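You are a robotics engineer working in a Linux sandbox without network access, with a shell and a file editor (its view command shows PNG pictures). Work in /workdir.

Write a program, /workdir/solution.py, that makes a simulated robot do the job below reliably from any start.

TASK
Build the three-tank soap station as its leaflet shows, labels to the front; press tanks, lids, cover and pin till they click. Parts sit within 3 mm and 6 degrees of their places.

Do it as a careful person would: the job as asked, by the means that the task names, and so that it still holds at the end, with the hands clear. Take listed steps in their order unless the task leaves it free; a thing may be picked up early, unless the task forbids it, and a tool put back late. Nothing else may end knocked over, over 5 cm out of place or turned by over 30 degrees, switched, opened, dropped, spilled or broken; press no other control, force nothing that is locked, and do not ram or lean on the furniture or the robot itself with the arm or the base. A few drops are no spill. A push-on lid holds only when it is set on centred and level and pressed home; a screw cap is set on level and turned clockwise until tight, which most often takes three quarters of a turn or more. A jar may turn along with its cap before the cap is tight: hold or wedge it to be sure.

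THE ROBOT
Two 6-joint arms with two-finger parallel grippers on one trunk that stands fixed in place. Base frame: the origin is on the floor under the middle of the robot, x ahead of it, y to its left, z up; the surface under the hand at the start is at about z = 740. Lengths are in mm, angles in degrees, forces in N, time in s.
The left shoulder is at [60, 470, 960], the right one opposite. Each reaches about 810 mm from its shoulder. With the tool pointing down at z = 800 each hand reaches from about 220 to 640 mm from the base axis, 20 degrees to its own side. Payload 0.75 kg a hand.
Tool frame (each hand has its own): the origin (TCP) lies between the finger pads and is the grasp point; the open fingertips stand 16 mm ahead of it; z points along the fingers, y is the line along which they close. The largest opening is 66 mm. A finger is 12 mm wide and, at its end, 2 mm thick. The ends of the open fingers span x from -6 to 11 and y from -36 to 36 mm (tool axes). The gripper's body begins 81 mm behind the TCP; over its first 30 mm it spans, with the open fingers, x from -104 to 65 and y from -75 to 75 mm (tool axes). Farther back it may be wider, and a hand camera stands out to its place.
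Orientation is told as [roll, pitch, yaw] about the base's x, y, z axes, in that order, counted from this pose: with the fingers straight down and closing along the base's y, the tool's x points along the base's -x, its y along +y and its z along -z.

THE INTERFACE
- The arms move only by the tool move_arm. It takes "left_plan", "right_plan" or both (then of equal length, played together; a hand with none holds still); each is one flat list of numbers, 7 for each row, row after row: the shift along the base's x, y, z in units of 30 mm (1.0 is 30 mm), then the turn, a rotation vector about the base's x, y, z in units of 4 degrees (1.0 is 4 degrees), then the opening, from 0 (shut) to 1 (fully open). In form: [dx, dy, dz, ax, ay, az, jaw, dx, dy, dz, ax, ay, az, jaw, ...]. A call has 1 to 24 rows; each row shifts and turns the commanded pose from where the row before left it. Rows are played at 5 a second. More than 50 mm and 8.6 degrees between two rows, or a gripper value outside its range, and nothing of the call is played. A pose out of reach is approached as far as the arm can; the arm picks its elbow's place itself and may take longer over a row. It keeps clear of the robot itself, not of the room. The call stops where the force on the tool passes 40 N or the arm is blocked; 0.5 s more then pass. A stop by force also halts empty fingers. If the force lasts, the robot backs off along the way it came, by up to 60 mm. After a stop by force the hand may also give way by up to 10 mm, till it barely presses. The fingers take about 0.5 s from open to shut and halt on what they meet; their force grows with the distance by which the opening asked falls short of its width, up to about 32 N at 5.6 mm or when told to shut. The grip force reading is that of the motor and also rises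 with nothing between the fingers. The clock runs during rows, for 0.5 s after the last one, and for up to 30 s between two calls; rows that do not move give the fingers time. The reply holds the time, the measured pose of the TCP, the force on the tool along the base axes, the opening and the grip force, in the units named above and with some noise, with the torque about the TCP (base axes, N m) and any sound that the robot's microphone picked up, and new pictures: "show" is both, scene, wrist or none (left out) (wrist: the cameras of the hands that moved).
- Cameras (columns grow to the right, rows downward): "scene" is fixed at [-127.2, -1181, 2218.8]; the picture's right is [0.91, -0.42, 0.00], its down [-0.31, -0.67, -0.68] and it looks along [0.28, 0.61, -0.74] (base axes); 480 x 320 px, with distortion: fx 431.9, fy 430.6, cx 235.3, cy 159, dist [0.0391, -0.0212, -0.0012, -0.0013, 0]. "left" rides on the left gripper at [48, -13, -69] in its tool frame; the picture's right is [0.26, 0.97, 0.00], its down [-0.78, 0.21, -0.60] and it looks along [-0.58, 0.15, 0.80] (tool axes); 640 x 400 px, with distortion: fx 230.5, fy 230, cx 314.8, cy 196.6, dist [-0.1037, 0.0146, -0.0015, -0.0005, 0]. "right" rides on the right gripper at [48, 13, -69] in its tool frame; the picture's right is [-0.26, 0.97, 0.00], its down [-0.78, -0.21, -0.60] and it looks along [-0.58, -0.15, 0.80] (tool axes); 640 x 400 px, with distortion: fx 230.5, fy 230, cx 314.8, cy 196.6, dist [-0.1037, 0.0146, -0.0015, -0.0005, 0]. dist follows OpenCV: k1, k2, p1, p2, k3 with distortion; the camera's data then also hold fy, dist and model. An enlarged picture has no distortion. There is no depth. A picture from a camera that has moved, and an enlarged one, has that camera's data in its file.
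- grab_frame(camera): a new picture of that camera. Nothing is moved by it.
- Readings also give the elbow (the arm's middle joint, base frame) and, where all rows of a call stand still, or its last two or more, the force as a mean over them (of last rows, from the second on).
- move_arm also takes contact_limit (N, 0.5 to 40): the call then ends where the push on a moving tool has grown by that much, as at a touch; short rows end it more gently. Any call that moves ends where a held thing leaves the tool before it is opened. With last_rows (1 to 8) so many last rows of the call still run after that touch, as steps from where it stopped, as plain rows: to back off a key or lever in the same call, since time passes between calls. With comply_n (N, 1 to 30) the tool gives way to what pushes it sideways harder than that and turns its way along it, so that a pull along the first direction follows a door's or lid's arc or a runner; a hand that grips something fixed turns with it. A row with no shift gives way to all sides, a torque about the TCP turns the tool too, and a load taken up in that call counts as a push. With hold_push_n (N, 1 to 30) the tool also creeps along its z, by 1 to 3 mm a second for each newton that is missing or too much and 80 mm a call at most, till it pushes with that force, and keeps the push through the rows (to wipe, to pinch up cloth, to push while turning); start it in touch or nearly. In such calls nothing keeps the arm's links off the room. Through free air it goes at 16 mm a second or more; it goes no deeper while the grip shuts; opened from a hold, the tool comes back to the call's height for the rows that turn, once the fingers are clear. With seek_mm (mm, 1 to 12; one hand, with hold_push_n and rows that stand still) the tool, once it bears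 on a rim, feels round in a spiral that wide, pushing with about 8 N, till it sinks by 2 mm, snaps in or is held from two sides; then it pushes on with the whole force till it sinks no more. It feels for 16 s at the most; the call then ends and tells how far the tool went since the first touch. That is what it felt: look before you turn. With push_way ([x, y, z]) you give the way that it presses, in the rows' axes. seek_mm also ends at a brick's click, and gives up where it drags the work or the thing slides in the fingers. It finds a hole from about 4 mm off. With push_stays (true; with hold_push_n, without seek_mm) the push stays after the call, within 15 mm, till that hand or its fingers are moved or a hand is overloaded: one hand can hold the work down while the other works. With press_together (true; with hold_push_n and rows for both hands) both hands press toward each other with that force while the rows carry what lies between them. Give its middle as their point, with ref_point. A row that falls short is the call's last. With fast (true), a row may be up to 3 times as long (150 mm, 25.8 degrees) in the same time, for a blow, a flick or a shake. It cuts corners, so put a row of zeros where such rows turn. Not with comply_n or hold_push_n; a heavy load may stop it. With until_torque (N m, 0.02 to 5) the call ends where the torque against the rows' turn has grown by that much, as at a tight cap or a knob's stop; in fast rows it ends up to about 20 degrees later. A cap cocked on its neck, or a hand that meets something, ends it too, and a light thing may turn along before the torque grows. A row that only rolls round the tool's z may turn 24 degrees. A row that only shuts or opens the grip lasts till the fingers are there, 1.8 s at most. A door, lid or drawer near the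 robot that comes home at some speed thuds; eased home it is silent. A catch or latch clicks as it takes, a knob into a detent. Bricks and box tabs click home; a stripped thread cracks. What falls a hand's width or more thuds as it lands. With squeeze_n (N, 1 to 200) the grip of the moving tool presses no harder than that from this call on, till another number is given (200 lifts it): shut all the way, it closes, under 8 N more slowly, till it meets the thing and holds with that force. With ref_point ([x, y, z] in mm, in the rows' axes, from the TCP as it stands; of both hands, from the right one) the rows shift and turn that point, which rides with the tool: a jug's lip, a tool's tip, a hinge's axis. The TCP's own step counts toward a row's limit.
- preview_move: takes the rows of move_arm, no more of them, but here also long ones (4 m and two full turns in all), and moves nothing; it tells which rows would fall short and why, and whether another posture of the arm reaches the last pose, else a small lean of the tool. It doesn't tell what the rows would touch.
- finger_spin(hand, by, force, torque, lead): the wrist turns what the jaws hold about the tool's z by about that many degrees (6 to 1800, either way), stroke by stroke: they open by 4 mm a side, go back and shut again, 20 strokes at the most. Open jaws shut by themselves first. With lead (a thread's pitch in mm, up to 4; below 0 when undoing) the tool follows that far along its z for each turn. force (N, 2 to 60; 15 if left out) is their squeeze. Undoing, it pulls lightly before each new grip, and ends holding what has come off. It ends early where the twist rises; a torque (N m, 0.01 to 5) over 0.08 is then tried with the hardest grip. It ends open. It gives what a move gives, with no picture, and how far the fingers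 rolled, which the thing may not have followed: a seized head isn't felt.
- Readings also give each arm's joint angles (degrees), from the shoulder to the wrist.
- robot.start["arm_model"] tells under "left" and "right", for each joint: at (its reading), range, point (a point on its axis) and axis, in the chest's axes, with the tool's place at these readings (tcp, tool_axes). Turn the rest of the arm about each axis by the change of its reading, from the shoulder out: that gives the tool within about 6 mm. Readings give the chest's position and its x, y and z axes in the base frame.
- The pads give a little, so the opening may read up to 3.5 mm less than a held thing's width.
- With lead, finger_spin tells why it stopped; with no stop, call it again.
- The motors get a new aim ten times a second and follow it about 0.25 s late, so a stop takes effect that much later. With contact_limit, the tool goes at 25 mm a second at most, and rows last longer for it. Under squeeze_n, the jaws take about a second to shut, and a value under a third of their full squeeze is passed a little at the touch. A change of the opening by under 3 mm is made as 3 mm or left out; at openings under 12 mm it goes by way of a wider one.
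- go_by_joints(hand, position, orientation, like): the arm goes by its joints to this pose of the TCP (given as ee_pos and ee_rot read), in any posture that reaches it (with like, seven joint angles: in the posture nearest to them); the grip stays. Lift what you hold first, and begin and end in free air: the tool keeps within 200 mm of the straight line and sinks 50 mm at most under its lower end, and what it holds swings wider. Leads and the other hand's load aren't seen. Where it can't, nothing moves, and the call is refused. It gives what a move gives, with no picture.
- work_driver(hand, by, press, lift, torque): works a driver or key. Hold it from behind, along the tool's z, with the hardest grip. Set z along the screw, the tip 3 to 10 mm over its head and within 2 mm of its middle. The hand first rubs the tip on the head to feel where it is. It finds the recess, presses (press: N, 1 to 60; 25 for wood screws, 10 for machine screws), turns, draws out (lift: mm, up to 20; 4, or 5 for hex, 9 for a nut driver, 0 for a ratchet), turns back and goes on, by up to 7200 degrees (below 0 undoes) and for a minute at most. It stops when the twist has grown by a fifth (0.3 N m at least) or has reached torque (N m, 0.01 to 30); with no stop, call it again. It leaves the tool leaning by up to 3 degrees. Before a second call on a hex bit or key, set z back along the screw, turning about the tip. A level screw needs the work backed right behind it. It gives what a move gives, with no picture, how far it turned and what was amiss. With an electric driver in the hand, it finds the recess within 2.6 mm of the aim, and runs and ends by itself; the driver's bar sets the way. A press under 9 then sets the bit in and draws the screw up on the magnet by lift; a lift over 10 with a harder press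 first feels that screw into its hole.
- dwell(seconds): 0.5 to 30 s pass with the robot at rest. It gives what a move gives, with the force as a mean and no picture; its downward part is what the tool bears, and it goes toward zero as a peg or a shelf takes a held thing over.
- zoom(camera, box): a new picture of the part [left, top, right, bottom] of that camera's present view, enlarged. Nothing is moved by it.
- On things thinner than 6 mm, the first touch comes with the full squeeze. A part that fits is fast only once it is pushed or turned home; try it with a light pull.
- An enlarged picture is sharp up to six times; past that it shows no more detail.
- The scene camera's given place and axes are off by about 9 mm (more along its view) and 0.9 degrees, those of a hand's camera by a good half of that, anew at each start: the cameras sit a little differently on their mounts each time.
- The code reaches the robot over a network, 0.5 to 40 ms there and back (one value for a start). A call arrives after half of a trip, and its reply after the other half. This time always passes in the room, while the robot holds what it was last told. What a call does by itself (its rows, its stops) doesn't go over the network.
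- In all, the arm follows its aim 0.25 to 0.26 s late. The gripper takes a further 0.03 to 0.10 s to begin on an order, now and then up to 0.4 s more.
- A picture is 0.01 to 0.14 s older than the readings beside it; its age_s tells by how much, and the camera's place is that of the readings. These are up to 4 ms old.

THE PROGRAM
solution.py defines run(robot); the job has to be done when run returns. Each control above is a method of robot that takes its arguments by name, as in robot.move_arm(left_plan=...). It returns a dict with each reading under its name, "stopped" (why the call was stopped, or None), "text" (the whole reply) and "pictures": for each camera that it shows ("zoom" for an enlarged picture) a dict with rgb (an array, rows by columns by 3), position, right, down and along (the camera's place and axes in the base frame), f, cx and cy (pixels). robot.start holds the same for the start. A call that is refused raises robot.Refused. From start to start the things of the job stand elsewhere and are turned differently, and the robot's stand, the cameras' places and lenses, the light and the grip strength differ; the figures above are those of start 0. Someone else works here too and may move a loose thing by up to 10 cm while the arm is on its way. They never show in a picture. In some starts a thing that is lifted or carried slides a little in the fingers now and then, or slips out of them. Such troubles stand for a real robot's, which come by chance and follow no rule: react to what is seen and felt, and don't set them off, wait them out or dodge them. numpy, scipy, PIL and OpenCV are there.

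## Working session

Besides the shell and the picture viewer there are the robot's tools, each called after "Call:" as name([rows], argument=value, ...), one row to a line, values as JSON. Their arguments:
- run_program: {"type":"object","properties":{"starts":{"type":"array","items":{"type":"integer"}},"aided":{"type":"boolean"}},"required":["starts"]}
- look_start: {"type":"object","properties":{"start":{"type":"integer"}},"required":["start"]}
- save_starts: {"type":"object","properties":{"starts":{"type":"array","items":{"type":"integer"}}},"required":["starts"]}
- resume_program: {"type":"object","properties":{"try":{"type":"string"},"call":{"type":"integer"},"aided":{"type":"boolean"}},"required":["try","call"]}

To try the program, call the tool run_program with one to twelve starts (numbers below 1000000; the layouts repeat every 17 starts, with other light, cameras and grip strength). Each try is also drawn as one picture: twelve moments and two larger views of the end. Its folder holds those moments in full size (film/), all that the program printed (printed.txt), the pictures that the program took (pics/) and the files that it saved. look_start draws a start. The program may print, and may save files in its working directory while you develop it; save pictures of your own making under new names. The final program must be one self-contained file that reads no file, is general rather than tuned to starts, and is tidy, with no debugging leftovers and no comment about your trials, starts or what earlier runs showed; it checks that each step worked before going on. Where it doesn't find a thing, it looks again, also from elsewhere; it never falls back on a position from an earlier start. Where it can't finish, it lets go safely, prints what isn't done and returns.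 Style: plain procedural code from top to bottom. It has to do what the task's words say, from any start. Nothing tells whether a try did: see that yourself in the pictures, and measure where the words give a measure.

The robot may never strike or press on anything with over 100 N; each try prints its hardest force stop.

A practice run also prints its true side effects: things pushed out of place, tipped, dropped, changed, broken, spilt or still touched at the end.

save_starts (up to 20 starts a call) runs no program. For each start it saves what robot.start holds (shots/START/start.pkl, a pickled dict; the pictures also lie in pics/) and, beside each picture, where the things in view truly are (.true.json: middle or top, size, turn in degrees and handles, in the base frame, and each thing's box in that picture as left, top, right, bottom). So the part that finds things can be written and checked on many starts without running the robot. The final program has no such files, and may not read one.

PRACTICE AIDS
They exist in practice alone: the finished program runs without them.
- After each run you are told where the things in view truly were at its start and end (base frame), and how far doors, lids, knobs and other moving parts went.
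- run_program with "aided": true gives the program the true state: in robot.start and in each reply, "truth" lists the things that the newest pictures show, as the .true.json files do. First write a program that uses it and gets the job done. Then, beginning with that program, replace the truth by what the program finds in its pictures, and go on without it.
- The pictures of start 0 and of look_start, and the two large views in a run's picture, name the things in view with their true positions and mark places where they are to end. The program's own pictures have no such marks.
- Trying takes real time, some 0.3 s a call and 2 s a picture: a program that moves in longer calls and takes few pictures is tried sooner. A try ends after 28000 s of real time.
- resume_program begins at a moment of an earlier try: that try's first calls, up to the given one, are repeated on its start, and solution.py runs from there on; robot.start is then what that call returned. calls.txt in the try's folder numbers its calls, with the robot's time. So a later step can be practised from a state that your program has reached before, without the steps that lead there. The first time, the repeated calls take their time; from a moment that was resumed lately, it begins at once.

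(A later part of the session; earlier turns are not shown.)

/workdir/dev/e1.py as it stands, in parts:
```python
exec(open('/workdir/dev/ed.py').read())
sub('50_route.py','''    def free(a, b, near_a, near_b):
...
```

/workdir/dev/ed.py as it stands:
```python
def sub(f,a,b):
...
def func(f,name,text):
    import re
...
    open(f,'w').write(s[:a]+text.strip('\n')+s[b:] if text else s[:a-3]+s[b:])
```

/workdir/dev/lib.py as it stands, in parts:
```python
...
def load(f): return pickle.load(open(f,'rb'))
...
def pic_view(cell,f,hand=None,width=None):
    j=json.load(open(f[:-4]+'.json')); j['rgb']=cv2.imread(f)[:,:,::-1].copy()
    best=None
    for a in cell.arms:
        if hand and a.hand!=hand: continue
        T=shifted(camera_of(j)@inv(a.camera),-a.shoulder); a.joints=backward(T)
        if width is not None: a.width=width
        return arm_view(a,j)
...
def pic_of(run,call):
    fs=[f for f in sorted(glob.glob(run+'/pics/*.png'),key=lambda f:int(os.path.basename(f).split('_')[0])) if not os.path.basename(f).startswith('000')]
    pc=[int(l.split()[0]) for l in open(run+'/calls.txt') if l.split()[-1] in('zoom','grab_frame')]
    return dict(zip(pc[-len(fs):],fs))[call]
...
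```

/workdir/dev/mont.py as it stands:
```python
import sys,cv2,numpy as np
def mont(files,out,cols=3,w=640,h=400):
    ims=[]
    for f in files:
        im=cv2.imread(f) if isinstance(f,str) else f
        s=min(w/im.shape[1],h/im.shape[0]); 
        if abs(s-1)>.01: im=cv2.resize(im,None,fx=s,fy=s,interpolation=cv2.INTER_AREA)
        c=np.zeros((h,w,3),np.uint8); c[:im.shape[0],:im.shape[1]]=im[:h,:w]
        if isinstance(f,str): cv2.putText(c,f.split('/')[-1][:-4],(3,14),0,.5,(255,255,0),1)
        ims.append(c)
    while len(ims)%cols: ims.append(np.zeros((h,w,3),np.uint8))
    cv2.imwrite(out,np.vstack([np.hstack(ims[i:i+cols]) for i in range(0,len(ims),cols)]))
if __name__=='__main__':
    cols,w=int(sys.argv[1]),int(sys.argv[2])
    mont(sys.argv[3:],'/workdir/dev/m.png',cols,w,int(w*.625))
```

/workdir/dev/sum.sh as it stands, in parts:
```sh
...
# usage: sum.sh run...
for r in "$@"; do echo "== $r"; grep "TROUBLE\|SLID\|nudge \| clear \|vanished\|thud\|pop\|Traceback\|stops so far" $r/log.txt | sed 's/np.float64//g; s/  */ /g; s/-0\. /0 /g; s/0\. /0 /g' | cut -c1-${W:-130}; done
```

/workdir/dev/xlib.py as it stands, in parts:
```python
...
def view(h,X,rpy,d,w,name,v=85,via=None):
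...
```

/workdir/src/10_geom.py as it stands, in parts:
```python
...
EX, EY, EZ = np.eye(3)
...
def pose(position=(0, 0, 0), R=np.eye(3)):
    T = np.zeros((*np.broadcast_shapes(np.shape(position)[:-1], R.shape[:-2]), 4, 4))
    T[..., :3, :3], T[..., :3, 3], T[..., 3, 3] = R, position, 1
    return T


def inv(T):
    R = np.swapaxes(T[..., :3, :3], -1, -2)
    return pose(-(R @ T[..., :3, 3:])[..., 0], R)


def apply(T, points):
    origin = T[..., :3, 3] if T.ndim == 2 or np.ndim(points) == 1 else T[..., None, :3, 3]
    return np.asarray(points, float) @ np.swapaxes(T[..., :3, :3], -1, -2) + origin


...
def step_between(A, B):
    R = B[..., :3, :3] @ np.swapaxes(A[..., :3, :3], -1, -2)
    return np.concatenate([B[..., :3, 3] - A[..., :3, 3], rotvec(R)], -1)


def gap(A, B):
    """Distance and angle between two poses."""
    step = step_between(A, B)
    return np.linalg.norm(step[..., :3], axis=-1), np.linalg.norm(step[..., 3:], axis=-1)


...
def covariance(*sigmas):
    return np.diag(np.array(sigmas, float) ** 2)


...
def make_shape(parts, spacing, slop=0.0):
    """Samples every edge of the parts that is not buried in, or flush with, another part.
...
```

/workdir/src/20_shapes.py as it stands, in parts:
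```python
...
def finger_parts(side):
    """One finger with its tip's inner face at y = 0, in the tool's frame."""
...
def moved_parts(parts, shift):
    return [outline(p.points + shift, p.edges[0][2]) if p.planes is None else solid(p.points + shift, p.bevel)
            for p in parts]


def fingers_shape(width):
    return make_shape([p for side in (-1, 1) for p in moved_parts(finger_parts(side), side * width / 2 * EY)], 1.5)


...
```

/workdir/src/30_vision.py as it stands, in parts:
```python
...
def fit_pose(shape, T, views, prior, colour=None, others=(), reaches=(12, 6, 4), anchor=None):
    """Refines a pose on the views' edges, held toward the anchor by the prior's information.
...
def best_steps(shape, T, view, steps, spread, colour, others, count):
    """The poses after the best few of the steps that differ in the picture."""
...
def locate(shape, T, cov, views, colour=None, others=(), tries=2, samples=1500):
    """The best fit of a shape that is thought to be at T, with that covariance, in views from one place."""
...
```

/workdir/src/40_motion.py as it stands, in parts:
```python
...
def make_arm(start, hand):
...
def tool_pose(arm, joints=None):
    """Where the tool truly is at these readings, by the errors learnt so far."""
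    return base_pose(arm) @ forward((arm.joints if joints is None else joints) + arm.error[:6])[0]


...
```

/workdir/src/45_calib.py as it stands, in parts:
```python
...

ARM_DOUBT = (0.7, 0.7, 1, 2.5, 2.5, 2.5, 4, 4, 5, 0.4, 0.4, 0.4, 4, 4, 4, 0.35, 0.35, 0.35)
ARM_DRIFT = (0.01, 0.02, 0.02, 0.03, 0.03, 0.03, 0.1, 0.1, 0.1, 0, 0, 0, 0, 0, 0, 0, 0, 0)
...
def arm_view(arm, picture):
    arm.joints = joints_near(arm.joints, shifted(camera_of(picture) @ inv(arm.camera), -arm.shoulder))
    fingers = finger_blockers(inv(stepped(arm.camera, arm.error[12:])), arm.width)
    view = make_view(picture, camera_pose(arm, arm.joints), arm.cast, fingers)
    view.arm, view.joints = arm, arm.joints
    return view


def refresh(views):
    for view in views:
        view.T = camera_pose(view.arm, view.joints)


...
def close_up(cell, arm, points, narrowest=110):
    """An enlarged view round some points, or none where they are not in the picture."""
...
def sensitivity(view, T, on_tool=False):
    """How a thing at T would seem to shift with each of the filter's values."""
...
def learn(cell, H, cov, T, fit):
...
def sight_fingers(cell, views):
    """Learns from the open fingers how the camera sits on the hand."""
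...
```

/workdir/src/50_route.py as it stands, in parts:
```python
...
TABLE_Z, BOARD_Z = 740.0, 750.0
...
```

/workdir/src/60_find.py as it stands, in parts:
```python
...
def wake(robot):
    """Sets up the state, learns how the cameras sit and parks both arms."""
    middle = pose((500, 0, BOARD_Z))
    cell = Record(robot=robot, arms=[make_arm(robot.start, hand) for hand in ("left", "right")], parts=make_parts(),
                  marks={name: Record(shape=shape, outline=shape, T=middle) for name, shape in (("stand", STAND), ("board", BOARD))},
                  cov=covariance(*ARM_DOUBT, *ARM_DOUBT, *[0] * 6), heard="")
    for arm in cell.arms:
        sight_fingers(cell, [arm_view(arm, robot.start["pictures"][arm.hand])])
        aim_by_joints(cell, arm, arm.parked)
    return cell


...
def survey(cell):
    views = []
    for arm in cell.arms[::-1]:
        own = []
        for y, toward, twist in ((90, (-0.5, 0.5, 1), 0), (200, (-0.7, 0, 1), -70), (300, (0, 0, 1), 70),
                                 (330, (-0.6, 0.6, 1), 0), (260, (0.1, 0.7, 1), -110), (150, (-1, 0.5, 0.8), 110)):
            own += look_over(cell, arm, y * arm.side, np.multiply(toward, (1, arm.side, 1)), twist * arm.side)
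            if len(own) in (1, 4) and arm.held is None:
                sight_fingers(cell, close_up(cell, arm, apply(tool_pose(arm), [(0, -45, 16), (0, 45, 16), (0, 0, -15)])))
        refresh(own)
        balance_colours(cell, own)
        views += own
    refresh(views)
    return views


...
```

View /workdir/dev/m.png

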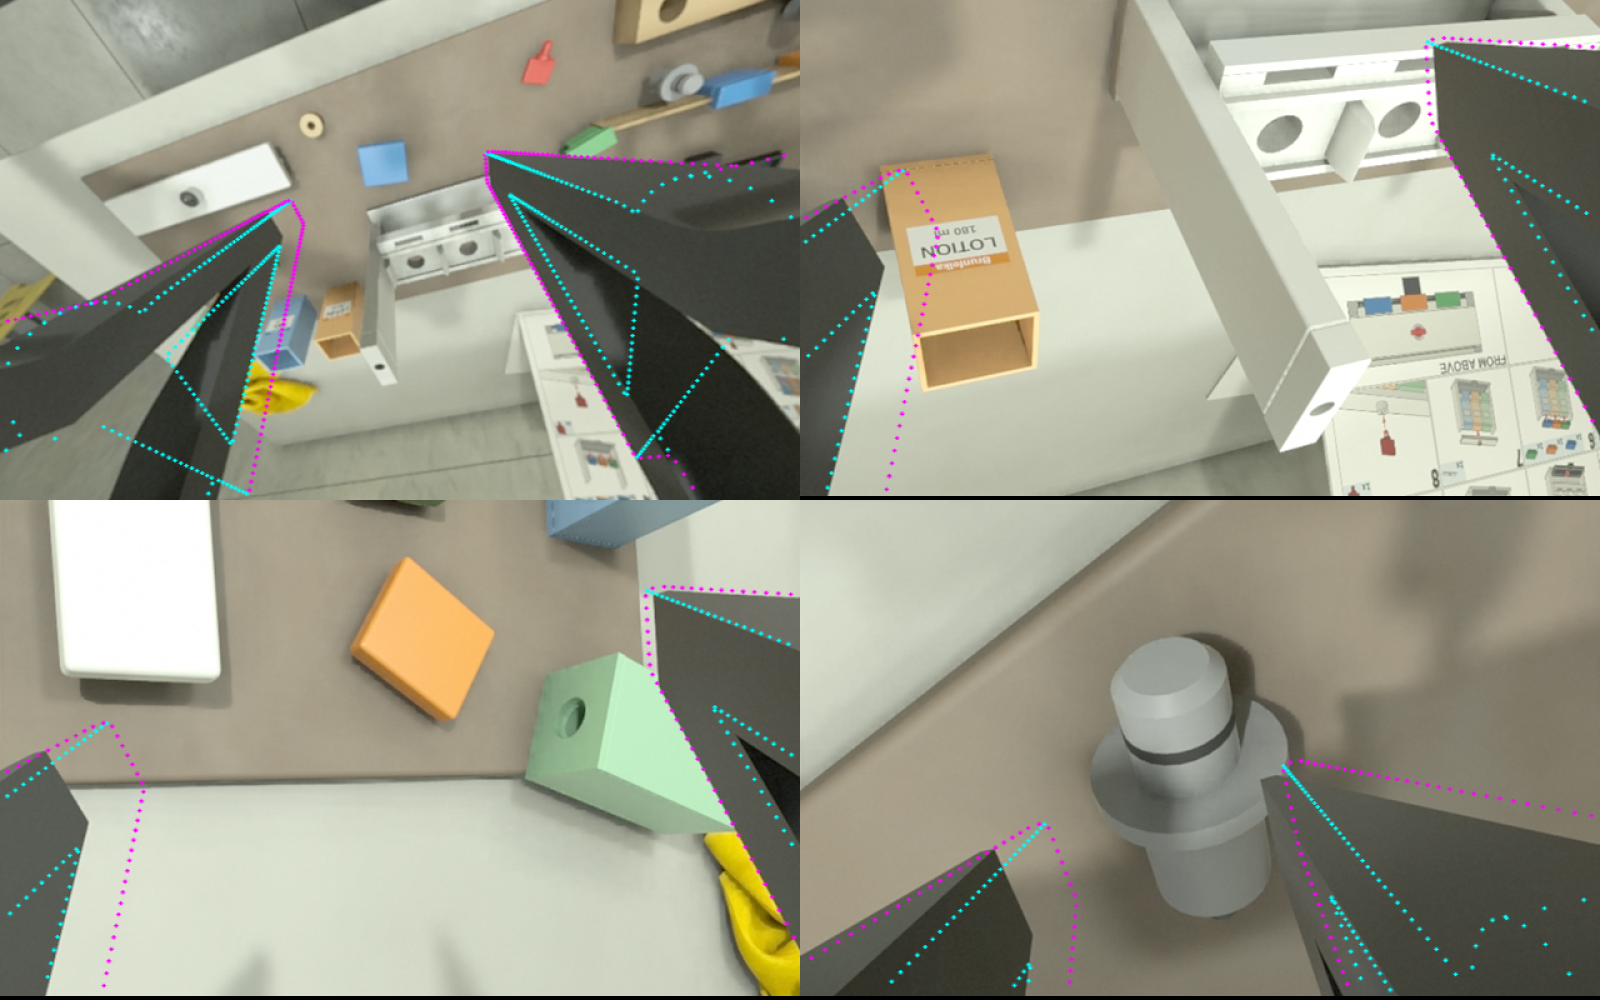

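Call:
save_starts(starts=[1000,1001,1002,1003,1004,1005,1006,1007,1008,1009,1010,1011,1012,1013,1014,1015,1016,1017,1018,1019])

```text
shots/1000: start.pkl, pics/000_scene.true.json, pics/000_right.true.json, pics/000_left.true.json
shots/1001: start.pkl, pics/000_scene.true.json, pics/000_right.true.json, pics/000_left.true.json
shots/1002: start.pkl, pics/000_scene.true.json, pics/000_right.true.json, pics/000_left.true.json
shots/1003: start.pkl, pics/000_scene.true.json, pics/000_right.true.json, pics/000_left.true.json
shots/1004: start.pkl, pics/000_scene.true.json, pics/000_right.true.json, pics/000_left.true.json
shots/1005: start.pkl, pics/000_scene.true.json, pics/000_right.true.json, pics/000_left.true.json
shots/1006: start.pkl, pics/000_scene.true.json, pics/000_right.true.json, pics/000_left.true.json
shots/1007: start.pkl, pics/000_scene.true.json, pics/000_right.true.json, pics/000_left.true.json
shots/1008: start.pkl, pics/000_scene.true.json, pics/000_right.true.json, pics/000_left.true.json
shots/1009: start.pkl, pics/000_scene.true.json, pics/000_right.true.json, pics/000_left.true.json
shots/1010: start.pkl, pics/000_scene.true.json, pics/000_right.true.json, pics/000_left.true.json
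shots/1011: start.pkl, pics/000_scene.true.json, pics/000_right.true.json, pics/000_left.true.json
shots/1012: start.pkl, pics/000_scene.true.json, pics/000_right.true.json, pics/000_left.true.json
shots/1013: start.pkl, pics/000_scene.true.json, pics/000_right.true.json, pics/000_left.true.json
shots/1014: start.pkl, pics/000_scene.true.json, pics/000_right.true.json, pics/000_left.true.json
shots/1015: start.pkl, pics/000_scene.true.json, pics/000_right.true.json, pics/000_left.true.json
shots/1016: start.pkl, pics/000_scene.true.json, pics/000_right.true.json, pics/000_left.true.json
shots/1017: start.pkl, pics/000_scene.true.json, pics/000_right.true.json, pics/000_left.true.json
shots/1018: start.pkl, pics/000_scene.true.json, pics/000_right.true.json, pics/000_left.true.json
shots/1019: start.pkl, pics/000_scene.true.json, pics/000_right.true.json, pics/000_left.true.json
```

Call:
save_starts(starts=[1020,1021,1022,1023,1024,1025,1026,1027,1028,1029,1030,1031,1032,1033,1034,1035,1036,1037,1038,1039])

```text
shots/1020: start.pkl, pics/000_scene.true.json, pics/000_right.true.json, pics/000_left.true.json
shots/1021: start.pkl, pics/000_scene.true.json, pics/000_right.true.json, pics/000_left.true.json
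shots/1022: start.pkl, pics/000_scene.true.json, pics/000_right.true.json, pics/000_left.true.json
shots/1023: start.pkl, pics/000_scene.true.json, pics/000_right.true.json, pics/000_left.true.json
shots/1024: start.pkl, pics/000_scene.true.json, pics/000_right.true.json, pics/000_left.true.json
shots/1025: start.pkl, pics/000_scene.true.json, pics/000_right.true.json, pics/000_left.true.json
shots/1026: start.pkl, pics/000_scene.true.json, pics/000_right.true.json, pics/000_left.true.json
shots/1027: start.pkl, pics/000_scene.true.json, pics/000_right.true.json, pics/000_left.true.json
shots/1028: start.pkl, pics/000_scene.true.json, pics/000_right.true.json, pics/000_left.true.json
shots/1029: start.pkl, pics/000_scene.true.json, pics/000_right.true.json, pics/000_left.true.json
shots/1030: start.pkl, pics/000_scene.true.json, pics/000_right.true.json, pics/000_left.true.json
shots/1031: start.pkl, pics/000_scene.true.json, pics/000_right.true.json, pics/000_left.true.json
shots/1032: start.pkl, pics/000_scene.true.json, pics/000_right.true.json, pics/000_left.true.json
shots/1033: start.pkl, pics/000_scene.true.json, pics/000_right.true.json, pics/000_left.true.json
shots/1034: start.pkl, pics/000_scene.true.json, pics/000_right.true.json, pics/000_left.true.json
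shots/1035: start.pkl, pics/000_scene.true.json, pics/000_right.true.json, pics/000_left.true.json
shots/1036: start.pkl, pics/000_scene.true.json, pics/000_right.true.json, pics/000_left.true.json
shots/1037: start.pkl, pics/000_scene.true.json, pics/000_right.true.json, pics/000_left.true.json
shots/1038: start.pkl, pics/000_scene.true.json, pics/000_right.true.json, pics/000_left.true.json
shots/1039: start.pkl, pics/000_scene.true.json, pics/000_right.true.json, pics/000_left.true.json
```

Call:
save_starts(starts=[1040,1041,1042,1043,1044,1045,1046,1047,1048,1049,1050,1051,1052,1053,1054,1055,1056,27,29,31])

```text
shots/1040: start.pkl, pics/000_scene.true.json, pics/000_right.true.json, pics/000_left.true.json
shots/1041: start.pkl, pics/000_scene.true.json, pics/000_right.true.json, pics/000_left.true.json
shots/1042: start.pkl, pics/000_scene.true.json, pics/000_right.true.json, pics/000_left.true.json
shots/1043: start.pkl, pics/000_scene.true.json, pics/000_right.true.json, pics/000_left.true.json
shots/1044: start.pkl, pics/000_scene.true.json, pics/000_right.true.json, pics/000_left.true.json
shots/1045: start.pkl, pics/000_scene.true.json, pics/000_right.true.json, pics/000_left.true.json
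shots/1046: start.pkl, pics/000_scene.true.json, pics/000_right.true.json, pics/000_left.true.json
shots/1047: start.pkl, pics/000_scene.true.json, pics/000_right.true.json, pics/000_left.true.json
shots/1048: start.pkl, pics/000_scene.true.json, pics/000_right.true.json, pics/000_left.true.json
shots/1049: start.pkl, pics/000_scene.true.json, pics/000_right.true.json, pics/000_left.true.json
shots/1050: start.pkl, pics/000_scene.true.json, pics/000_right.true.json, pics/000_left.true.json
shots/1051: start.pkl, pics/000_scene.true.json, pics/000_right.true.json, pics/000_left.true.json
shots/1052: start.pkl, pics/000_scene.true.json, pics/000_right.true.json, pics/000_left.true.json
shots/1053: start.pkl, pics/000_scene.true.json, pics/000_right.true.json, pics/000_left.true.json
shots/1054: start.pkl, pics/000_scene.true.json, pics/000_right.true.json, pics/000_left.true.json
shots/1055: start.pkl, pics/000_scene.true.json, pics/000_right.true.json, pics/000_left.true.json
shots/1056: start.pkl, pics/000_scene.true.json, pics/000_right.true.json, pics/000_left.true.json
shots/27: start.pkl, pics/000_scene.true.json, pics/000_right.true.json, pics/000_left.true.json
shots/29: start.pkl, pics/000_scene.true.json, pics/000_right.true.json, pics/000_left.true.json
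shots/31: start.pkl, pics/000_scene.true.json, pics/000_right.true.json, pics/000_left.true.json
```

```bash
cd /workdir && cat src/10_geom.py src/25_arm.py src/90_main.py
```

```text
import contextlib
import functools
import itertools
from types import SimpleNamespace as Record

import cv2
import numpy as np
from scipy.optimize import least_squares
from scipy.spatial import ConvexHull
from scipy.spatial.transform import Rotation

# ----------------------------------------------------------------------------
# Rigid poses (4 x 4, mm) and small steps (3 shifts in mm, 3 turns in degrees)
# ----------------------------------------------------------------------------

DEG = np.pi / 180
EX, EY, EZ = np.eye(3)


def unit(v):
    return v / np.maximum(np.linalg.norm(v, axis=-1, keepdims=True), 1e-9)


def turn(axis, degrees):
    """Rotation matrices; like the helpers below, it also takes stacks."""
    vector = np.asarray(axis, float) * (np.asarray(degrees, float)[..., None] * DEG)
    return Rotation.from_rotvec(vector.reshape(-1, 3)).as_matrix().reshape(*vector.shape, 3)


def rotvec(R):
    return Rotation.from_matrix(R.reshape(-1, 3, 3)).as_rotvec().reshape(R.shape[:-1]) / DEG


def pose(position=(0, 0, 0), R=np.eye(3)):
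    T = np.zeros((*np.broadcast_shapes(np.shape(position)[:-1], R.shape[:-2]), 4, 4))
    T[..., :3, :3], T[..., :3, 3], T[..., 3, 3] = R, position, 1
    return T


def inv(T):
    R = np.swapaxes(T[..., :3, :3], -1, -2)
    return pose(-(R @ T[..., :3, 3:])[..., 0], R)


def apply(T, points):
    origin = T[..., :3, 3] if T.ndim == 2 or np.ndim(points) == 1 else T[..., None, :3, 3]
    return np.asarray(points, float) @ np.swapaxes(T[..., :3, :3], -1, -2) + origin


def shifted(T, shift):
    return pose(T[..., :3, 3] + shift, T[..., :3, :3])


def stepped(T, step):
    """T shifted, and turned about its own origin, in the axes of its parent frame."""
    step = np.asarray(step, float)
    return pose(T[..., :3, 3] + step[..., :3], turn(step[..., 3:], 1) @ T[..., :3, :3])


def step_between(A, B):
    R = B[..., :3, :3] @ np.swapaxes(A[..., :3, :3], -1, -2)
    return np.concatenate([B[..., :3, 3] - A[..., :3, 3], rotvec(R)], -1)


def gap(A, B):
    """Distance and angle between two poses."""
    step = step_between(A, B)
    return np.linalg.norm(step[..., :3], axis=-1), np.linalg.norm(step[..., 3:], axis=-1)


def tilt_of(T):
    return np.arccos(np.clip(T[2, 2], -1, 1)) / DEG


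def covariance(*sigmas):
    return np.diag(np.array(sigmas, float) ** 2)


def information(*sigmas):
    return np.linalg.inv(covariance(*sigmas))


# ----------------------------------------------------------------------------
# Shapes: unions of convex solids, with lines drawn on their faces
# ----------------------------------------------------------------------------

def solid(points, bevel=0.0):
    points = np.array(points, float)
    hull = ConvexHull(points)
    rounded = np.round(hull.equations * [1e3, 1e3, 1e3, 20]) + 0.0
    _, first, face = np.unique(rounded, axis=0, return_index=True, return_inverse=True)
    face, planes, edges = face.ravel(), hull.equations[first], []
    for i, neighbours in enumerate(hull.neighbors):
        for k, j in enumerate(neighbours):
            n1, n2 = planes[face[i], :3], planes[face[j], :3]
            if i < j and n1 @ n2 < 0.9999:
                edges.append((*np.delete(hull.simplices[i], k), n1, n2))
    return Record(points=points, planes=planes, edges=edges, bevel=bevel, triangles=points[hull.simplices],
                  low=points.min(0), high=points.max(0))


def box(x0, x1, y0, y1, z0, z1, bevel=0.0):
    return solid(list(itertools.product((x0, x1), (y0, y1), (z0, z1))), bevel)


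def circle(x, y, z, radius, n=20):
    a = np.arange(n) * 2 * np.pi / n
    return np.c_[x + radius * np.cos(a), y + radius * np.sin(a), np.full(n, float(z))]


def lathe(x, y, *profile):
    """A round solid from (radius, height) pairs."""
    return solid(np.vstack([circle(x, y, z, r) for r, z in profile]))


def rectangle(x0, x1, y0, y1, z):
    return [(x0, y0, z), (x1, y0, z), (x1, y1, z), (x0, y1, z)]


def outline(points, normal=EZ):
    """A closed line on a face, such as the rim of a hole or of a label."""
    n = len(points)
    edges = [(i, (i + 1) % n, np.array(normal, float), np.array(normal, float)) for i in range(n)]
    return Record(points=np.array(points, float), planes=None, edges=edges, bevel=0.0)


def depth_outside(planes, points):
    """For each point and solid, a lower bound of the distance (below zero inside)."""
    flat = points @ planes.flat[:, :3].T + planes.flat[:, 3]
    return np.maximum.reduceat(flat, planes.starts, axis=-1)


def stack_planes(blocks):
    return Record(flat=np.vstack(blocks), starts=np.cumsum([0] + [len(b) for b in blocks[:-1]]))


def make_shape(parts, spacing, slop=0.0):
    """Samples every edge of the parts that is not buried in, or flush with, another part.
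    The slop is how far (mm) the edges in a picture may be from those of the shape."""
    solids = [p for p in parts if p.planes is not None]
    planes = stack_planes([p.planes for p in solids])
    corners, rows, offset = np.vstack([p.points for p in parts]), [], 0
    for part in parts:
        for a, b, n1, n2 in part.edges:
            n = max(1, round(np.linalg.norm(part.points[a] - part.points[b]) / spacing))
            drawn = part.planes is None
            rows += [(a + offset, b + offset, (k + 0.5) / n, *n1, *n2, part.bevel, drawn)
                     for k in range(n)]
        offset += len(part.points)
    rows = np.array(rows)
    a, b = corners[rows[:, 0].astype(int)], corners[rows[:, 1].astype(int)]
    points, n1, n2, drawn = a + (b - a) * rows[:, 2:3], rows[:, 3:6], rows[:, 6:9], rows[:, 10] > 0
    along1, along2 = unit(n2 - n1 * np.sum(n1 * n2, 1)[:, None]), unit(n1 - n2 * np.sum(n1 * n2, 1)[:, None])

    def inside(p):
        return depth_outside(planes, p).min(1) < 0

    covered1, covered2 = inside(points + 0.1 * n1 - 0.2 * along1), inside(points + 0.1 * n2 - 0.2 * along2)
    beyond = inside(points + 0.1 * unit(n1 + n2))
    keep = drawn | ~((covered1 & covered2) | ((covered1 | covered2) & ~beyond))
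    return Record(points=points[keep], tangent=unit(b - a)[keep], n1=n1[keep], n2=n2[keep],
                  bevel=rows[keep, 9], smooth=((np.sum(n1 * n2, 1) > 0.85) & ~drawn)[keep],
                  source=rows[keep, :3], corners=corners, solids=solids, planes=planes, slop=slop,
                  low=corners.min(0), high=corners.max(0), centre=(corners.min(0) + corners.max(0)) / 2,
                  radius=np.linalg.norm(np.ptp(corners, axis=0)) / 2)


def ray_hits(shape, start, ends, far=1.0):
    """Which lines from one point toward the ends pass through the shape."""
    flat, starts = shape.planes.flat, shape.planes.starts
    slope = (ends - start) @ flat[:, :3].T
    slope[np.abs(slope) < 1e-9] = 1e-9
    t = -(flat[:, :3] @ start + flat[:, 3]) / slope
    enter = np.maximum.reduceat(np.where(slope < 0, t, 0.0), starts, axis=1)
    leave = np.minimum.reduceat(np.where(slope > 0, t, far), starts, axis=1)
    return (enter < leave).any(1)


def surface_points(solids, spacing):
    """Points about that far apart on the solids: their corners, then their edges, then their faces."""
    rims, faces = [s.points for s in solids], []
    for a, b in [s.points[list(edge[:2])] for s in solids for edge in s.edges]:
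        rims.append(np.linspace(a, b, int(1.5 * np.linalg.norm(b - a) / spacing) + 2))
    for a, b, c in np.vstack([s.triangles for s in solids]):
        n = int(2 * max(np.linalg.norm(b - a), np.linalg.norm(c - a), np.linalg.norm(c - b)) / spacing) + 1
        i, j = np.triu_indices(n + 1)
        faces.append(a + np.outer(i, b - a) / n + np.outer(j - i, c - a) / n)
    points = np.vstack(rims + faces)
    return points[np.unique(np.round(points / spacing) + 0.0, axis=0, return_index=True)[1]]


def box_gap(shape, columns):
    return np.maximum(shape.low[:, None] - columns, columns - shape.high[:, None]).max(0)


def clearance(points, slack, obstacles, enough=15.0):
    """For each set of points, the least distance from the obstacles, less each point's slack."""
    least, count = np.full(len(points), enough), points.shape[1]
    columns, reach = np.ascontiguousarray(points.transpose(2, 0, 1)), enough + np.broadcast_to(slack, count)
    low, high = columns.min(2).T, columns.max(2).T
    for shape, T in obstacles:
        middle = apply(T, shape.centre)
        sets = np.flatnonzero(np.linalg.norm(middle - np.clip(middle, low, high), axis=1) < shape.radius + reach.max())
        if len(sets) == 0:
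            continue
        local = T[:3, :3].T @ (columns[:, sets].reshape(3, -1) - T[:3, 3:])
        near = np.flatnonzero(box_gap(shape, local) < np.tile(reach, len(sets)))
        local, row, spare = local[:, near], sets[near // count], reach[near % count]
        for piece in shape.solids if len(near) else ():
            if (close := box_gap(piece, local) < spare).any():
                distance = (piece.planes[:, :3] @ local[:, close] + piece.planes[:, 3:]).max(0)
                np.minimum.at(least, row[close], distance - spare[close] + enough)
    return least


# ----------------------------------------------------------------------------
# Arm kinematics. Joints are counted for both arms as for the right one
# ----------------------------------------------------------------------------

UPPER_ARM, FOREARM, HAND = np.array([60.0, 0, 300]), 300.0, 199.7
JOINT_AXES = (EZ, EY, EY, EZ, EY, EZ)
JOINT_LINKS = (0 * EZ, UPPER_ARM, FOREARM * EZ, 0 * EZ, 0 * EZ, HAND * EZ)
JOINT_LOW = np.array([-120, -80, 24, -170, 10, -170.0])    # inside the real ranges, and clear of the
JOINT_HIGH = np.array([120, 69, 160, 170, 110, 170.0])     # stretched elbow and the straight wrist
AIM_LOW, AIM_HIGH = np.array([(-174, -103, 16, -174, 4, -174), (174, 69.8, 176, 174, 125, 174)])
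MIRROR = {"left": np.array([-1, 1, 1, -1, 1, -1]), "right": np.ones(6)}


def forward(joints):
    """The tool's pose from the shoulder, and each joint's place and axis."""
    R, p, places, axes = np.eye(3), np.zeros((*joints.shape[:-1], 3)), [], []
    for j, (axis, link) in enumerate(zip(JOINT_AXES, JOINT_LINKS)):
        R = R @ turn(axis, joints[..., j])
        places.append(p)
        axes.append(R @ axis)
        p = p + R @ link
    return pose(p, R), np.stack(places, -2), np.stack(axes, -2)


def jacobian(joints):
    """The tool's step for one degree of each joint."""
    T, places, axes = forward(joints)
    return np.hstack([np.cross(axes, T[:3, 3] - places) * DEG, axes]).T


def backward(T):
    """The joints for tool poses from the shoulder: elbow up, wrist bent the one way."""
    x, y, z = np.moveaxis(T[..., :3, 3] - HAND * T[..., :3, 2], -1, 0)
    upper, offset = np.linalg.norm(UPPER_ARM), np.arctan2(UPPER_ARM[0], UPPER_ARM[2])
    bend = np.arccos(np.clip((x * x + y * y + z * z - upper ** 2 - FOREARM ** 2) / (2 * upper * FOREARM), -1, 1))
    lean = np.arctan2(np.hypot(x, y), z) - np.arctan2(FOREARM * np.sin(bend), upper + FOREARM * np.cos(bend))
    waist, shoulder, elbow = np.arctan2(y, x) / DEG, (lean - offset) / DEG, (bend + offset) / DEG
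    W = turn(EY, -shoulder - elbow) @ turn(EZ, -waist) @ T[..., :3, :3]
    wrist = (np.arctan2(W[..., 1, 2], W[..., 0, 2]), np.arccos(np.clip(W[..., 2, 2], -1, 1)),
             np.arctan2(W[..., 2, 1], -W[..., 2, 0]))
    return np.stack([waist, shoulder, elbow, *(np.array(wrist) / DEG)], -1)


def joint_room(joints):
    """How many degrees the nearest joint limit is away."""
    return np.minimum(joints - JOINT_LOW, JOINT_HIGH - joints).min(-1)


def read_pose(reply, hand):
    R = Rotation.from_euler("xyz", reply[hand + "_ee_rot"], degrees=True).as_matrix()
    return pose(reply[hand + "_ee_pos"], R @ np.diag([-1.0, 1, -1]))


def joints_near(joints, T):
    """Joint readings, sharpened by the finer reading of the tool's pose from the shoulder."""
    J, weight = jacobian(joints), information(0.15, 0.15, 0.15, 0.05, 0.05, 0.05)
    miss = step_between(forward(joints)[0], T)
    return joints + np.linalg.solve(J.T @ weight @ J + np.eye(6) / 0.1 ** 2, J.T @ weight @ miss)


def read_joints(reply, hand, shoulder):
    joints = np.delete(reply[hand + "_joint angles"], 2) * MIRROR[hand]
    return joints_near(joints, shifted(read_pose(reply, hand), -shoulder))


def check_loose_fits(cell):
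    """Looks once more at the parts that only lie or hang in the stand, and fits again what has shifted."""
    for part in cell.parts:
        if part.kind in (PAN, PLATE):
            part.done = False
            do_step(cell, [part])


def leave(cell):
    """Puts down whatever is held and parks both arms."""
    for _ in range(4):
        try:
            recover(cell)
            for arm in cell.arms:
                travel(cell, arm, arm.parked, FULL_WIDTH)
            return
        except (Trouble, cell.robot.Refused) as trouble:
            print(trouble)


def run(robot):
    cell = wake(robot)
    try:
        find_kit(cell)
        find_missing(cell)
        for kind in (PAN, PUMP, PLATE, TANK, LID, COVER, PIN):
            do_step(cell, [part for part in cell.parts if part.kind is kind])
        check_loose_fits(cell)
    except (Trouble, robot.Refused) as trouble:
        print(trouble)
    leave(cell)
    left_over = [part.name for part in cell.parts if not part.done]
    print("Not fitted: " + ", ".join(left_over) if left_over else "The soap station is built.")
```

```bash
cd /workdir && export OMP_NUM_THREADS=1 OPENBLAS_NUM_THREADS=1 && cp -r src src_bak_029 && cat > dev/t_fing.py <<'E'
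exec(open('/workdir/dev/lib.py').read())
starts=sorted(int(d) for d in os.listdir('shots') if d.isdigit())
part=int(sys.argv[1]); out={}
F=fingers_shape(66.0)
for s in starts[part::2]:
    st=load(f'shots/{s}/start.pkl')
    for h in('left','right'):
        arm=make_arm(st,h); v=arm_view(arm,st['pictures'][h]); v.fingers=[]
        T=tool_pose(arm,v.joints); C=v.T[:3,:3]
        cell=Record(cov=covariance(*ARM_DOUBT,*ARM_DOUBT,*[0]*6))
        H=sensitivity(v,T,True); cov=H@cell.cov@H.T+covariance(*[.15]*6)
        old=locate(F,T,cov,[v],tries=4)
        grid=np.stack(np.meshgrid(np.arange(-16,17,2.),np.arange(-16,17,2.),np.arange(-36,37,3.)),-1).reshape(-1,3)
        steps=np.c_[grid@C.T,0*grid]
        wide=np.zeros((6,6)); wide[:3,:3]=C@covariance(6,6,14)@C.T; wide[3:,3:]=covariance(.5,.5,.5)
        fits=[]
        for g in best_steps(F,T,v,steps,3,None,(),8):
            f=fit_pose(F,g,[v],np.linalg.inv(wide),None,(),(7,5,4),T); fits.append(f)
        fits.sort(key=lambda f:-f.score); b=fits[0]
        def sides(Tf):
            return [fit_pose(make_shape(moved_parts(finger_parts(sd),sd*33*EY),1.5),Tf,[v],1e6*np.eye(6),None,(),(4,)).score for sd in(-1,1)]
        st_=step_between(T,b.T); riv=[f.score for f in fits if gap(f.T,b.T)[0]>2.5]
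        out[s,h]=(C.T@st_[:3],C.T@st_[3:],b.score,max(riv,default=0),old.score,gap(old.T,b.T)[0],sides(b.T),sides(old.T))
pickle.dump(out,open(f'/tmp/fing{part}.pkl','wb'))
E
time (python3 dev/t_fing.py 0 & python3 dev/t_fing.py 1; wait); python3 - <<'E'
import pickle,numpy as np
np.set_printoptions(precision=2,suppress=True,linewidth=170)
o={**pickle.load(open('/tmp/fing0.pkl','rb')),**pickle.load(open('/tmp/fing1.pkl','rb'))}
A=np.array([np.r_[v[0],v[1],v[2],v[3],v[4],v[5],v[6]] for v in o.values()])
print(len(A),'mean',A.mean(0),'\nsd',A.std(0),'\nmin',A.min(0),'\nmax',A.max(0))
for k,v in o.items():
    if v[5]>1.5 or v[2]<.5: print(k,v[0],v[1],np.array(v[2:6]),np.array(v[6]),np.array(v[7]))
E
```

```text
154 mean [-0.55 -0.15 -0.36  0.21 -0.02  0.02  0.57  0.3   0.52  1.24  0.61  0.53] 
sd [3.23 3.32 5.8  0.29 0.3  0.32 0.04 0.07 0.1  3.11 0.05 0.05] 
min [ -7.35  -8.76 -18.24  -0.58  -0.7   -0.75   0.49   0.     0.22   0.     0.47   0.43] 
max [ 8.35  8.12 13.39  0.89  0.67  1.07  0.68  0.39  0.66 14.22  0.76  0.71]
(2, 'right') [ 2.17 -2.99 -8.58] [-0.13  0.6   0.31] [0.61 0.29 0.28 3.37] [0.59 0.62] [0.4  0.18]
(6, 'right') [-4.4   1.83 -5.  ] [ 0.05 -0.43 -0.21] [0.59 0.33 0.3  6.76] [0.66 0.54] [0.39 0.22]
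(14, 'right') [-3.35 -1.19 -5.47] [ 0.56 -0.44  0.32] [0.57 0.33 0.29 2.52] [0.62 0.54] [0.49 0.15]
(16, 'right') [-3.71  3.78 -1.79] [0.46 0.1  0.21] [0.56 0.29 0.28 3.32] [0.59 0.54] [0.47 0.12]
(29, 'left') [  1.97  -8.57 -18.24] [-0.05 -0.14 -0.18] [ 0.66  0.3   0.29 13.84] [0.74 0.58] [0.38 0.21]
(1012, 'left') [ -6.24  -0.33 -11.03] [-0.12  0.32  0.56] [ 0.64  0.39  0.26 11.21] [0.76 0.54] [0.37 0.17]
(1018, 'left') [ 2.3  -2.14 -9.18] [ 0.13 -0.19  0.18] [0.64 0.27 0.28 8.79] [0.69 0.59] [0.41 0.15]
(1018, 'right') [-2.12  6.67 -3.27] [-0.58 -0.49 -0.5 ] [0.5  0.32 0.27 6.58] [0.52 0.49] [0.31 0.26]
(1034, 'right') [ -2.06  -4.03 -14.75] [ 0.21  0.58 -0.75] [ 0.66  0.3   0.31 14.17] [0.63 0.69] [0.25 0.37]
(1036, 'left') [ 2.91  2.88 -6.58] [ 0.14  0.31 -0.09] [0.61 0.32 0.44 1.72] [0.68 0.54] [0.61 0.29]
(1038, 'right') [ -1.73   0.73 -11.79] [-0.02  0.26  0.2 ] [ 0.6   0.31  0.26 13.48] [0.59 0.62] [0.2  0.33]
(1044, 'left') [ 3.72  3.61 -7.12] [0.29 0.13 0.5 ] [0.65 0.37 0.33 5.7 ] [0.68 0.61] [0.47 0.18]
(1048, 'left') [-1.61  2.13  7.6 ] [ 0.3   0.03 -0.17] [0.49 0.24 0.48 0.02] [0.48 0.5 ] [0.47 0.5 ]
(31, 'right') [ -5.21   0.66 -10.66] [ 0.57 -0.07 -0.3 ] [0.65 0.3  0.28 6.89] [0.63 0.67] [0.41 0.17]
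(1003, 'left') [-1.47  3.05 -8.11] [ 0.44  0.44 -0.02] [0.59 0.31 0.29 8.22] [0.61 0.58] [0.22 0.39]
(1007, 'right') [  0.13  -3.92 -11.28] [ 0.08 -0.09  0.32] [0.64 0.3  0.3  8.09] [0.61 0.67] [0.37 0.25]
(1017, 'right') [-4.1   5.08 -2.54] [0.21 0.52 0.33] [0.55 0.31 0.28 5.96] [0.55 0.55] [0.41 0.17]
(1019, 'left') [  2.3   -0.09 -10.15] [-0.5   0.2  -0.44] [0.63 0.37 0.34 5.03] [0.67 0.59] [0.49 0.21]
(1029, 'left') [-5.33 -2.37 -6.1 ] [-0.01  0.06  0.54] [0.61 0.3  0.26 9.45] [0.68 0.54] [0.39 0.15]
(1031, 'right') [ 2.93  5.5  -5.21] [-0.25 -0.4  -0.32] [0.55 0.3  0.26 8.15] [0.56 0.55] [0.3  0.23]
(1037, 'right') [ 0.14  0.44 -7.76] [ 0.12 -0.23 -0.3 ] [0.6  0.29 0.3  7.46] [0.6 0.6] [0.37 0.23]
(1039, 'right') [  3.1    0.52 -15.12] [0.13 0.29 0.62] [0.65 0.33 0.27 4.7 ] [0.61 0.7 ] [0.2 0.4]
(1041, 'right') [-1.38  6.95  8.72] [-0.01  0.03  0.14] [0.5  0.27 0.5  0.  ] [0.5 0.5] [0.49 0.5 ]
(1043, 'right') [-3.91  2.9  -9.91] [ 0.05 -0.02 -0.26] [ 0.56  0.32  0.26 10.85] [0.59 0.52] [0.25 0.27]
(1051, 'right') [  0.06   3.92 -14.98] [ 0.11 -0.06 -0.12] [ 0.68  0.32  0.22 14.22] [0.65 0.71] [0.21 0.24]
real	0m42.422s
user	1m19.020s
sys	0m3.037s
```

```bash
cd /workdir && export OMP_NUM_THREADS=1 OPENBLAS_NUM_THREADS=1 && python3 - <<'E'
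exec(open('/workdir/dev/ed.py').read())
func('src/45_calib.py','sight_fingers','''def sight_fingers(cell, view):
    """Learns from the empty fingers how the camera sits on the hand, trying every shift that it may have."""
    refresh([view])
    shape, T = fingers_shape(view.arm.width), tool_pose(view.arm, view.joints)
    H = sensitivity(view, T, on_tool=True)
    cov = H @ cell.cov @ H.T + covariance(0.15, 0.15, 0.15, 0.15, 0.15, 0.15)
    prior, bare = np.linalg.inv(cov), Record(**{**vars(view), "fingers": [], "cache": {}})
    shifts = np.mgrid[-4:4.1:0.4, -4:4.1:0.4, -4:4.1:0.4].reshape(3, -1).T @ np.linalg.cholesky(cov[:3, :3]).T
    guesses = best_steps(shape, T, bare, np.c_[shifts, 0 * shifts], 3, None, (), 8)
    fit = max((fit_pose(shape, guess, [bare], prior, None, (), (7, 5, 4), T) for guess in guesses), key=lambda fit: fit.score)
    fit.cov = np.linalg.inv(fit.info + prior)
    note("fingers", view.arm.hand, round(fit.score, 2), fit.count, step_between(T, fit.T))
    if fit.score > 0.43:
        learn(cell, H, cov, T, fit)
''')
sub('src/45_calib.py','4, 4, 4, 0.35, 0.35, 0.35)','4.5, 3.6, 5.5, 0.35, 0.35, 0.35)')
sub('src/60_find.py','sight_fingers(cell, [arm_view(arm, robot.start["pictures"][arm.hand])])','sight_fingers(cell, arm_view(arm, robot.start["pictures"][arm.hand]))')
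sub('src/60_find.py','''                sight_fingers(cell, close_up(cell, arm, apply(tool_pose(arm), [(0, -45, 16), (0, 45, 16), (0, 0, -15)])))
''','''                for view in own[-1:] + close_up(cell, arm, apply(tool_pose(arm), [(0, -45, 16), (0, 45, 16), (0, 0, -15)])):
                    sight_fingers(cell, view)
''')
E
cat > dev/t_fing2.py <<'E'
exec(open('/workdir/dev/lib.py').read())
part=int(sys.argv[1]); L=[]
def note(*a): L.append(a)
def fresh(st):
    middle=pose((500,0,BOARD_Z))
    return Record(arms=[make_arm(st,h) for h in('left','right')],parts=[],marks={n:Record(T=middle) for n in('stand','board')},cov=covariance(*ARM_DOUBT,*ARM_DOUBT,*[0]*6))
ref={**load('/tmp/fing0.pkl'),**load('/tmp/fing1.pkl')}
if part<2:
  worst=0;low=1
  for s in sorted(int(d) for d in os.listdir('shots') if d.isdigit())[part::2]:
    st=load(f'shots/{s}/start.pkl'); cell=fresh(st)
    for a in cell.arms:
        v=arm_view(a,st['pictures'][a.hand]); C=v.T[:3,:3]; sight_fingers(cell,v)
        d=np.linalg.norm(C.T@L[-1][4][:3]-ref[s,a.hand][0]); worst=max(worst,d); low=min(low,L[-1][2])
        if d>.8: print(s,L[-1],d)
  print(worst,low)
else:
  for s in (27,29,31):
    run=f'runs/029_start{s}'; st=load(f'shots/{s}/start.pkl'); cell=fresh(st)
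    for a in cell.arms: sight_fingers(cell,arm_view(a,st['pictures'][a.hand])); print(s,L[-1])
    calls=[l.split() for l in open(run+'/calls.txt')][:50]
    z=[int(c[0]) for c in calls if c[-1]=='zoom'][:4]
    for c,h in zip(z,('right','right','left','left')):
        for cc in (c-1,c):
            t=time.time(); sight_fingers(cell,pic_view(cell,pic_of(run,cc),h,66.)); print(s,cc,L[-1],round(time.time()-t,2))
E
(python3 dev/t_fing2.py 0 & python3 dev/t_fing2.py 1; wait); python3 dev/t_fing2.py 2 | sed 's/np.float64//g'
```

```text
Traceback (most recent call last):
  File "<stdin>", line 2, in <module>
  File "<string>", line 5, in func
FileNotFoundError: [Errno 2] No such file or directory: '/workdir/src/src/45_calib.py'
Traceback (most recent call last):
  File "/workdir/dev/t_fing2.py", line 13, in <module>
    v=arm_view(a,st['pictures'][a.hand]); C=v.T[:3,:3]; sight_fingers(cell,v)
                                                        ~~~~~~~~~~~~~^^^^^^^^
  File "/workdir/src/45_calib.py", line 91, in sight_fingers
    refresh(views)
    ~~~~~~~^^^^^^^
  File "/workdir/src/45_calib.py", line 31, in refresh
    for view in views:
                ^^^^^
TypeError: 'types.SimpleNamespace' object is not iterable
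Traceback (most recent call last):
  File "/workdir/dev/t_fing2.py", line 13, in <module>
    v=arm_view(a,st['pictures'][a.hand]); C=v.T[:3,:3]; sight_fingers(cell,v)
                                                        ~~~~~~~~~~~~~^^^^^^^^
  File "/workdir/src/45_calib.py", line 91, in sight_fingers
    refresh(views)
    ~~~~~~~^^^^^^^
  File "/workdir/src/45_calib.py", line 31, in refresh
    for view in views:
                ^^^^^
TypeError: 'types.SimpleNamespace' object is not iterable
Traceback (most recent call last):
  File "/workdir/dev/t_fing2.py", line 20, in <module>
    for a in cell.arms: sight_fingers(cell,arm_view(a,st['pictures'][a.hand])); print(s,L[-1])
                        ~~~~~~~~~~~~~^^^^^^^^^^^^^^^^^^^^^^^^^^^^^^^^^^^^^^^^^
  File "/workdir/src/45_calib.py", line 91, in sight_fingers
    refresh(views)
    ~~~~~~~^^^^^^^
  File "/workdir/src/45_calib.py", line 31, in refresh
    for view in views:
                ^^^^^
TypeError: 'types.SimpleNamespace' object is not iterable
```

```bash
cd /workdir && export OMP_NUM_THREADS=1 OPENBLAS_NUM_THREADS=1 && cat dev/ed.py && python3 - <<'E'
exec(open('/workdir/dev/ed.py').read())
func('45_calib.py','sight_fingers','''def sight_fingers(cell, view):
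    """Learns from the empty fingers how the camera sits on the hand, trying every shift that it may have."""
    refresh([view])
    shape, T = fingers_shape(view.arm.width), tool_pose(view.arm, view.joints)
    H = sensitivity(view, T, on_tool=True)
    cov = H @ cell.cov @ H.T + covariance(0.15, 0.15, 0.15, 0.15, 0.15, 0.15)
    prior, bare = np.linalg.inv(cov), Record(**{**vars(view), "fingers": [], "cache": {}})
    shifts = np.mgrid[-4:4.1:0.4, -4:4.1:0.4, -4:4.1:0.4].reshape(3, -1).T @ np.linalg.cholesky(cov[:3, :3]).T
    guesses = best_steps(shape, T, bare, np.c_[shifts, 0 * shifts], 3, None, (), 8)
    fit = max((fit_pose(shape, guess, [bare], prior, None, (), (7, 5, 4), T) for guess in guesses), key=lambda fit: fit.score)
    fit.cov = np.linalg.inv(fit.info + prior)
    note("fingers", view.arm.hand, round(fit.score, 2), fit.count, step_between(T, fit.T))
    if fit.score > 0.43:
        learn(cell, H, cov, T, fit)
''')
sub('45_calib.py','4, 4, 4, 0.35, 0.35, 0.35)','4.5, 3.6, 5.5, 0.35, 0.35, 0.35)')
sub('60_find.py','sight_fingers(cell, [arm_view(arm, robot.start["pictures"][arm.hand])])','sight_fingers(cell, arm_view(arm, robot.start["pictures"][arm.hand]))')
sub('60_find.py','''                sight_fingers(cell, close_up(cell, arm, apply(tool_pose(arm), [(0, -45, 16), (0, 45, 16), (0, 0, -15)])))
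''','''                for view in own[-1:] + close_up(cell, arm, apply(tool_pose(arm), [(0, -45, 16), (0, 45, 16), (0, 0, -15)])):
                    sight_fingers(cell, view)
''')
E
(python3 dev/t_fing2.py 0 & python3 dev/t_fing2.py 1; wait); python3 dev/t_fing2.py 2 | sed 's/np.float64//g'
```

```text
def sub(f,a,b):
    f='/workdir/src/'+f.replace('.py','')+'.py'; s=open(f).read(); assert a in s,(f,a); open(f,'w').write(s.replace(a,b))
def func(f,name,text):
    import re
    f='/workdir/src/'+f.replace('.py','')+'.py'; s=open(f).read(); a=s.index('def '+name+'('); m=re.search(r'\n\n\n',s[a:]); b=a+m.start() if m else len(s.rstrip('\n'))
    open(f,'w').write(s[:a]+text.strip('\n')+s[b:] if text else s[:a-3]+s[b:])
0.5224036065669577 0.5
0.6402647850758527 0.49
27 ('fingers', 'left', (0.56), 526, array([ 1.74,  2.65, -0.83, -0.58,  0.43, -0.27]))
27 ('fingers', 'right', (0.53), 536, array([-2.67,  1.07, -3.68,  0.11,  0.72,  0.05]))
27 8 ('fingers', 'right', (0.56), 537, array([ 0.03, -0.  , -0.04,  0.03,  0.09,  0.1 ])) 0.21
27 9 ('fingers', 'right', (0.66), 168, array([ 0.33,  0.23, -0.44, -0.06, -0.05,  0.11])) 0.2
27 19 ('fingers', 'right', (0.55), 536, array([-0.13, -0.03,  0.12,  0.08,  0.01,  0.02])) 0.23
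27 20 ('fingers', 'right', (0.64), 167, array([ 0.29,  0.09, -0.34, -0.07, -0.03,  0.08])) 0.22
27 31 ('fingers', 'left', (0.58), 510, array([-0.27,  0.3 ,  0.52, -0.1 ,  0.12, -0.26])) 0.2
27 32 ('fingers', 'left', (0.62), 174, array([ 0.34, -0.08, -0.21,  0.04, -0.08, -0.11])) 0.22
27 42 ('fingers', 'left', (0.57), 510, array([-0.17,  0.13,  0.36, -0.08, -0.02, -0.02])) 0.21
27 43 ('fingers', 'left', (0.62), 174, array([ 0.11, -0.05, -0.38,  0.08, -0.08,  0.  ])) 0.22
29 ('fingers', 'left', (0.66), 374, array([-17.62,  -2.75,   9.57,  -0.18,  -0.1 ,   0.07]))
29 ('fingers', 'right', (0.59), 526, array([-0.54,  1.87, -1.69,  0.08,  0.15,  0.22]))
29 8 ('fingers', 'right', (0.6), 526, array([ 0.03,  0.02,  0.  , -0.03,  0.01, -0.04])) 0.2
29 9 ('fingers', 'right', (0.68), 167, array([ 0.37,  0.19, -0.4 , -0.15, -0.1 ,  0.06])) 0.21
29 19 ('fingers', 'right', (0.57), 526, array([-0.12, -0.01,  0.16,  0.02, -0.03, -0.03])) 0.21
29 20 ('fingers', 'right', (0.65), 167, array([ 0.28,  0.05, -0.36, -0.12, -0.03,  0.05])) 0.21
29 31 ('fingers', 'left', (0.6), 374, array([ 0.01,  0.03,  0.05, -0.11, -0.08, -0.  ])) 0.26
29 32 ('fingers', 'left', (0.83), 54, array([ 0.3 , -0.11, -0.27, -0.06, -0.01, -0.03])) 0.13
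29 41 ('fingers', 'left', (0.58), 376, array([-0.05,  0.02,  0.12, -0.05, -0.01, -0.06])) 0.26
29 42 ('fingers', 'left', (0.72), 135, array([ 0.09,  0.07, -0.11, -0.04, -0.08, -0.06])) 0.2
31 ('fingers', 'left', (0.58), 567, array([ 2.39, -0.05, -6.67, -0.3 ,  0.33,  0.12]))
31 ('fingers', 'right', (0.65), 411, array([-6.87, -3.47,  8.99, -0.07,  0.55,  0.21]))
31 8 ('fingers', 'right', (0.63), 409, array([-0.11, -0.02,  0.03, -0.1 ,  0.05, -0.05])) 0.27
31 9 ('fingers', 'right', (0.7), 116, array([ 0.13,  0.16, -0.24,  0.05, -0.05,  0.02])) 0.18
31 19 ('fingers', 'right', (0.63), 409, array([-0.05,  0.04,  0.05,  0.07,  0.07,  0.05])) 0.25
31 20 ('fingers', 'right', (0.77), 99, array([ 0.09,  0.06, -0.14,  0.01, -0.15, -0.  ])) 0.17
31 32 ('fingers', 'left', (0.52), 567, array([ 0.02,  0.04,  0.03, -0.04,  0.13, -0.06])) 0.21
31 33 ('fingers', 'left', (0.57), 180, array([ 0.41, -0.14, -0.37, -0.  , -0.1 , -0.09])) 0.23
31 43 ('fingers', 'left', (0.56), 567, array([-0.05,  0.04,  0.18, -0.05,  0.02,  0.02])) 0.23
31 44 ('fingers', 'left', (0.66), 177, array([ 0.18, -0.11, -0.43,  0.07, -0.04, -0.05])) 0.21
```

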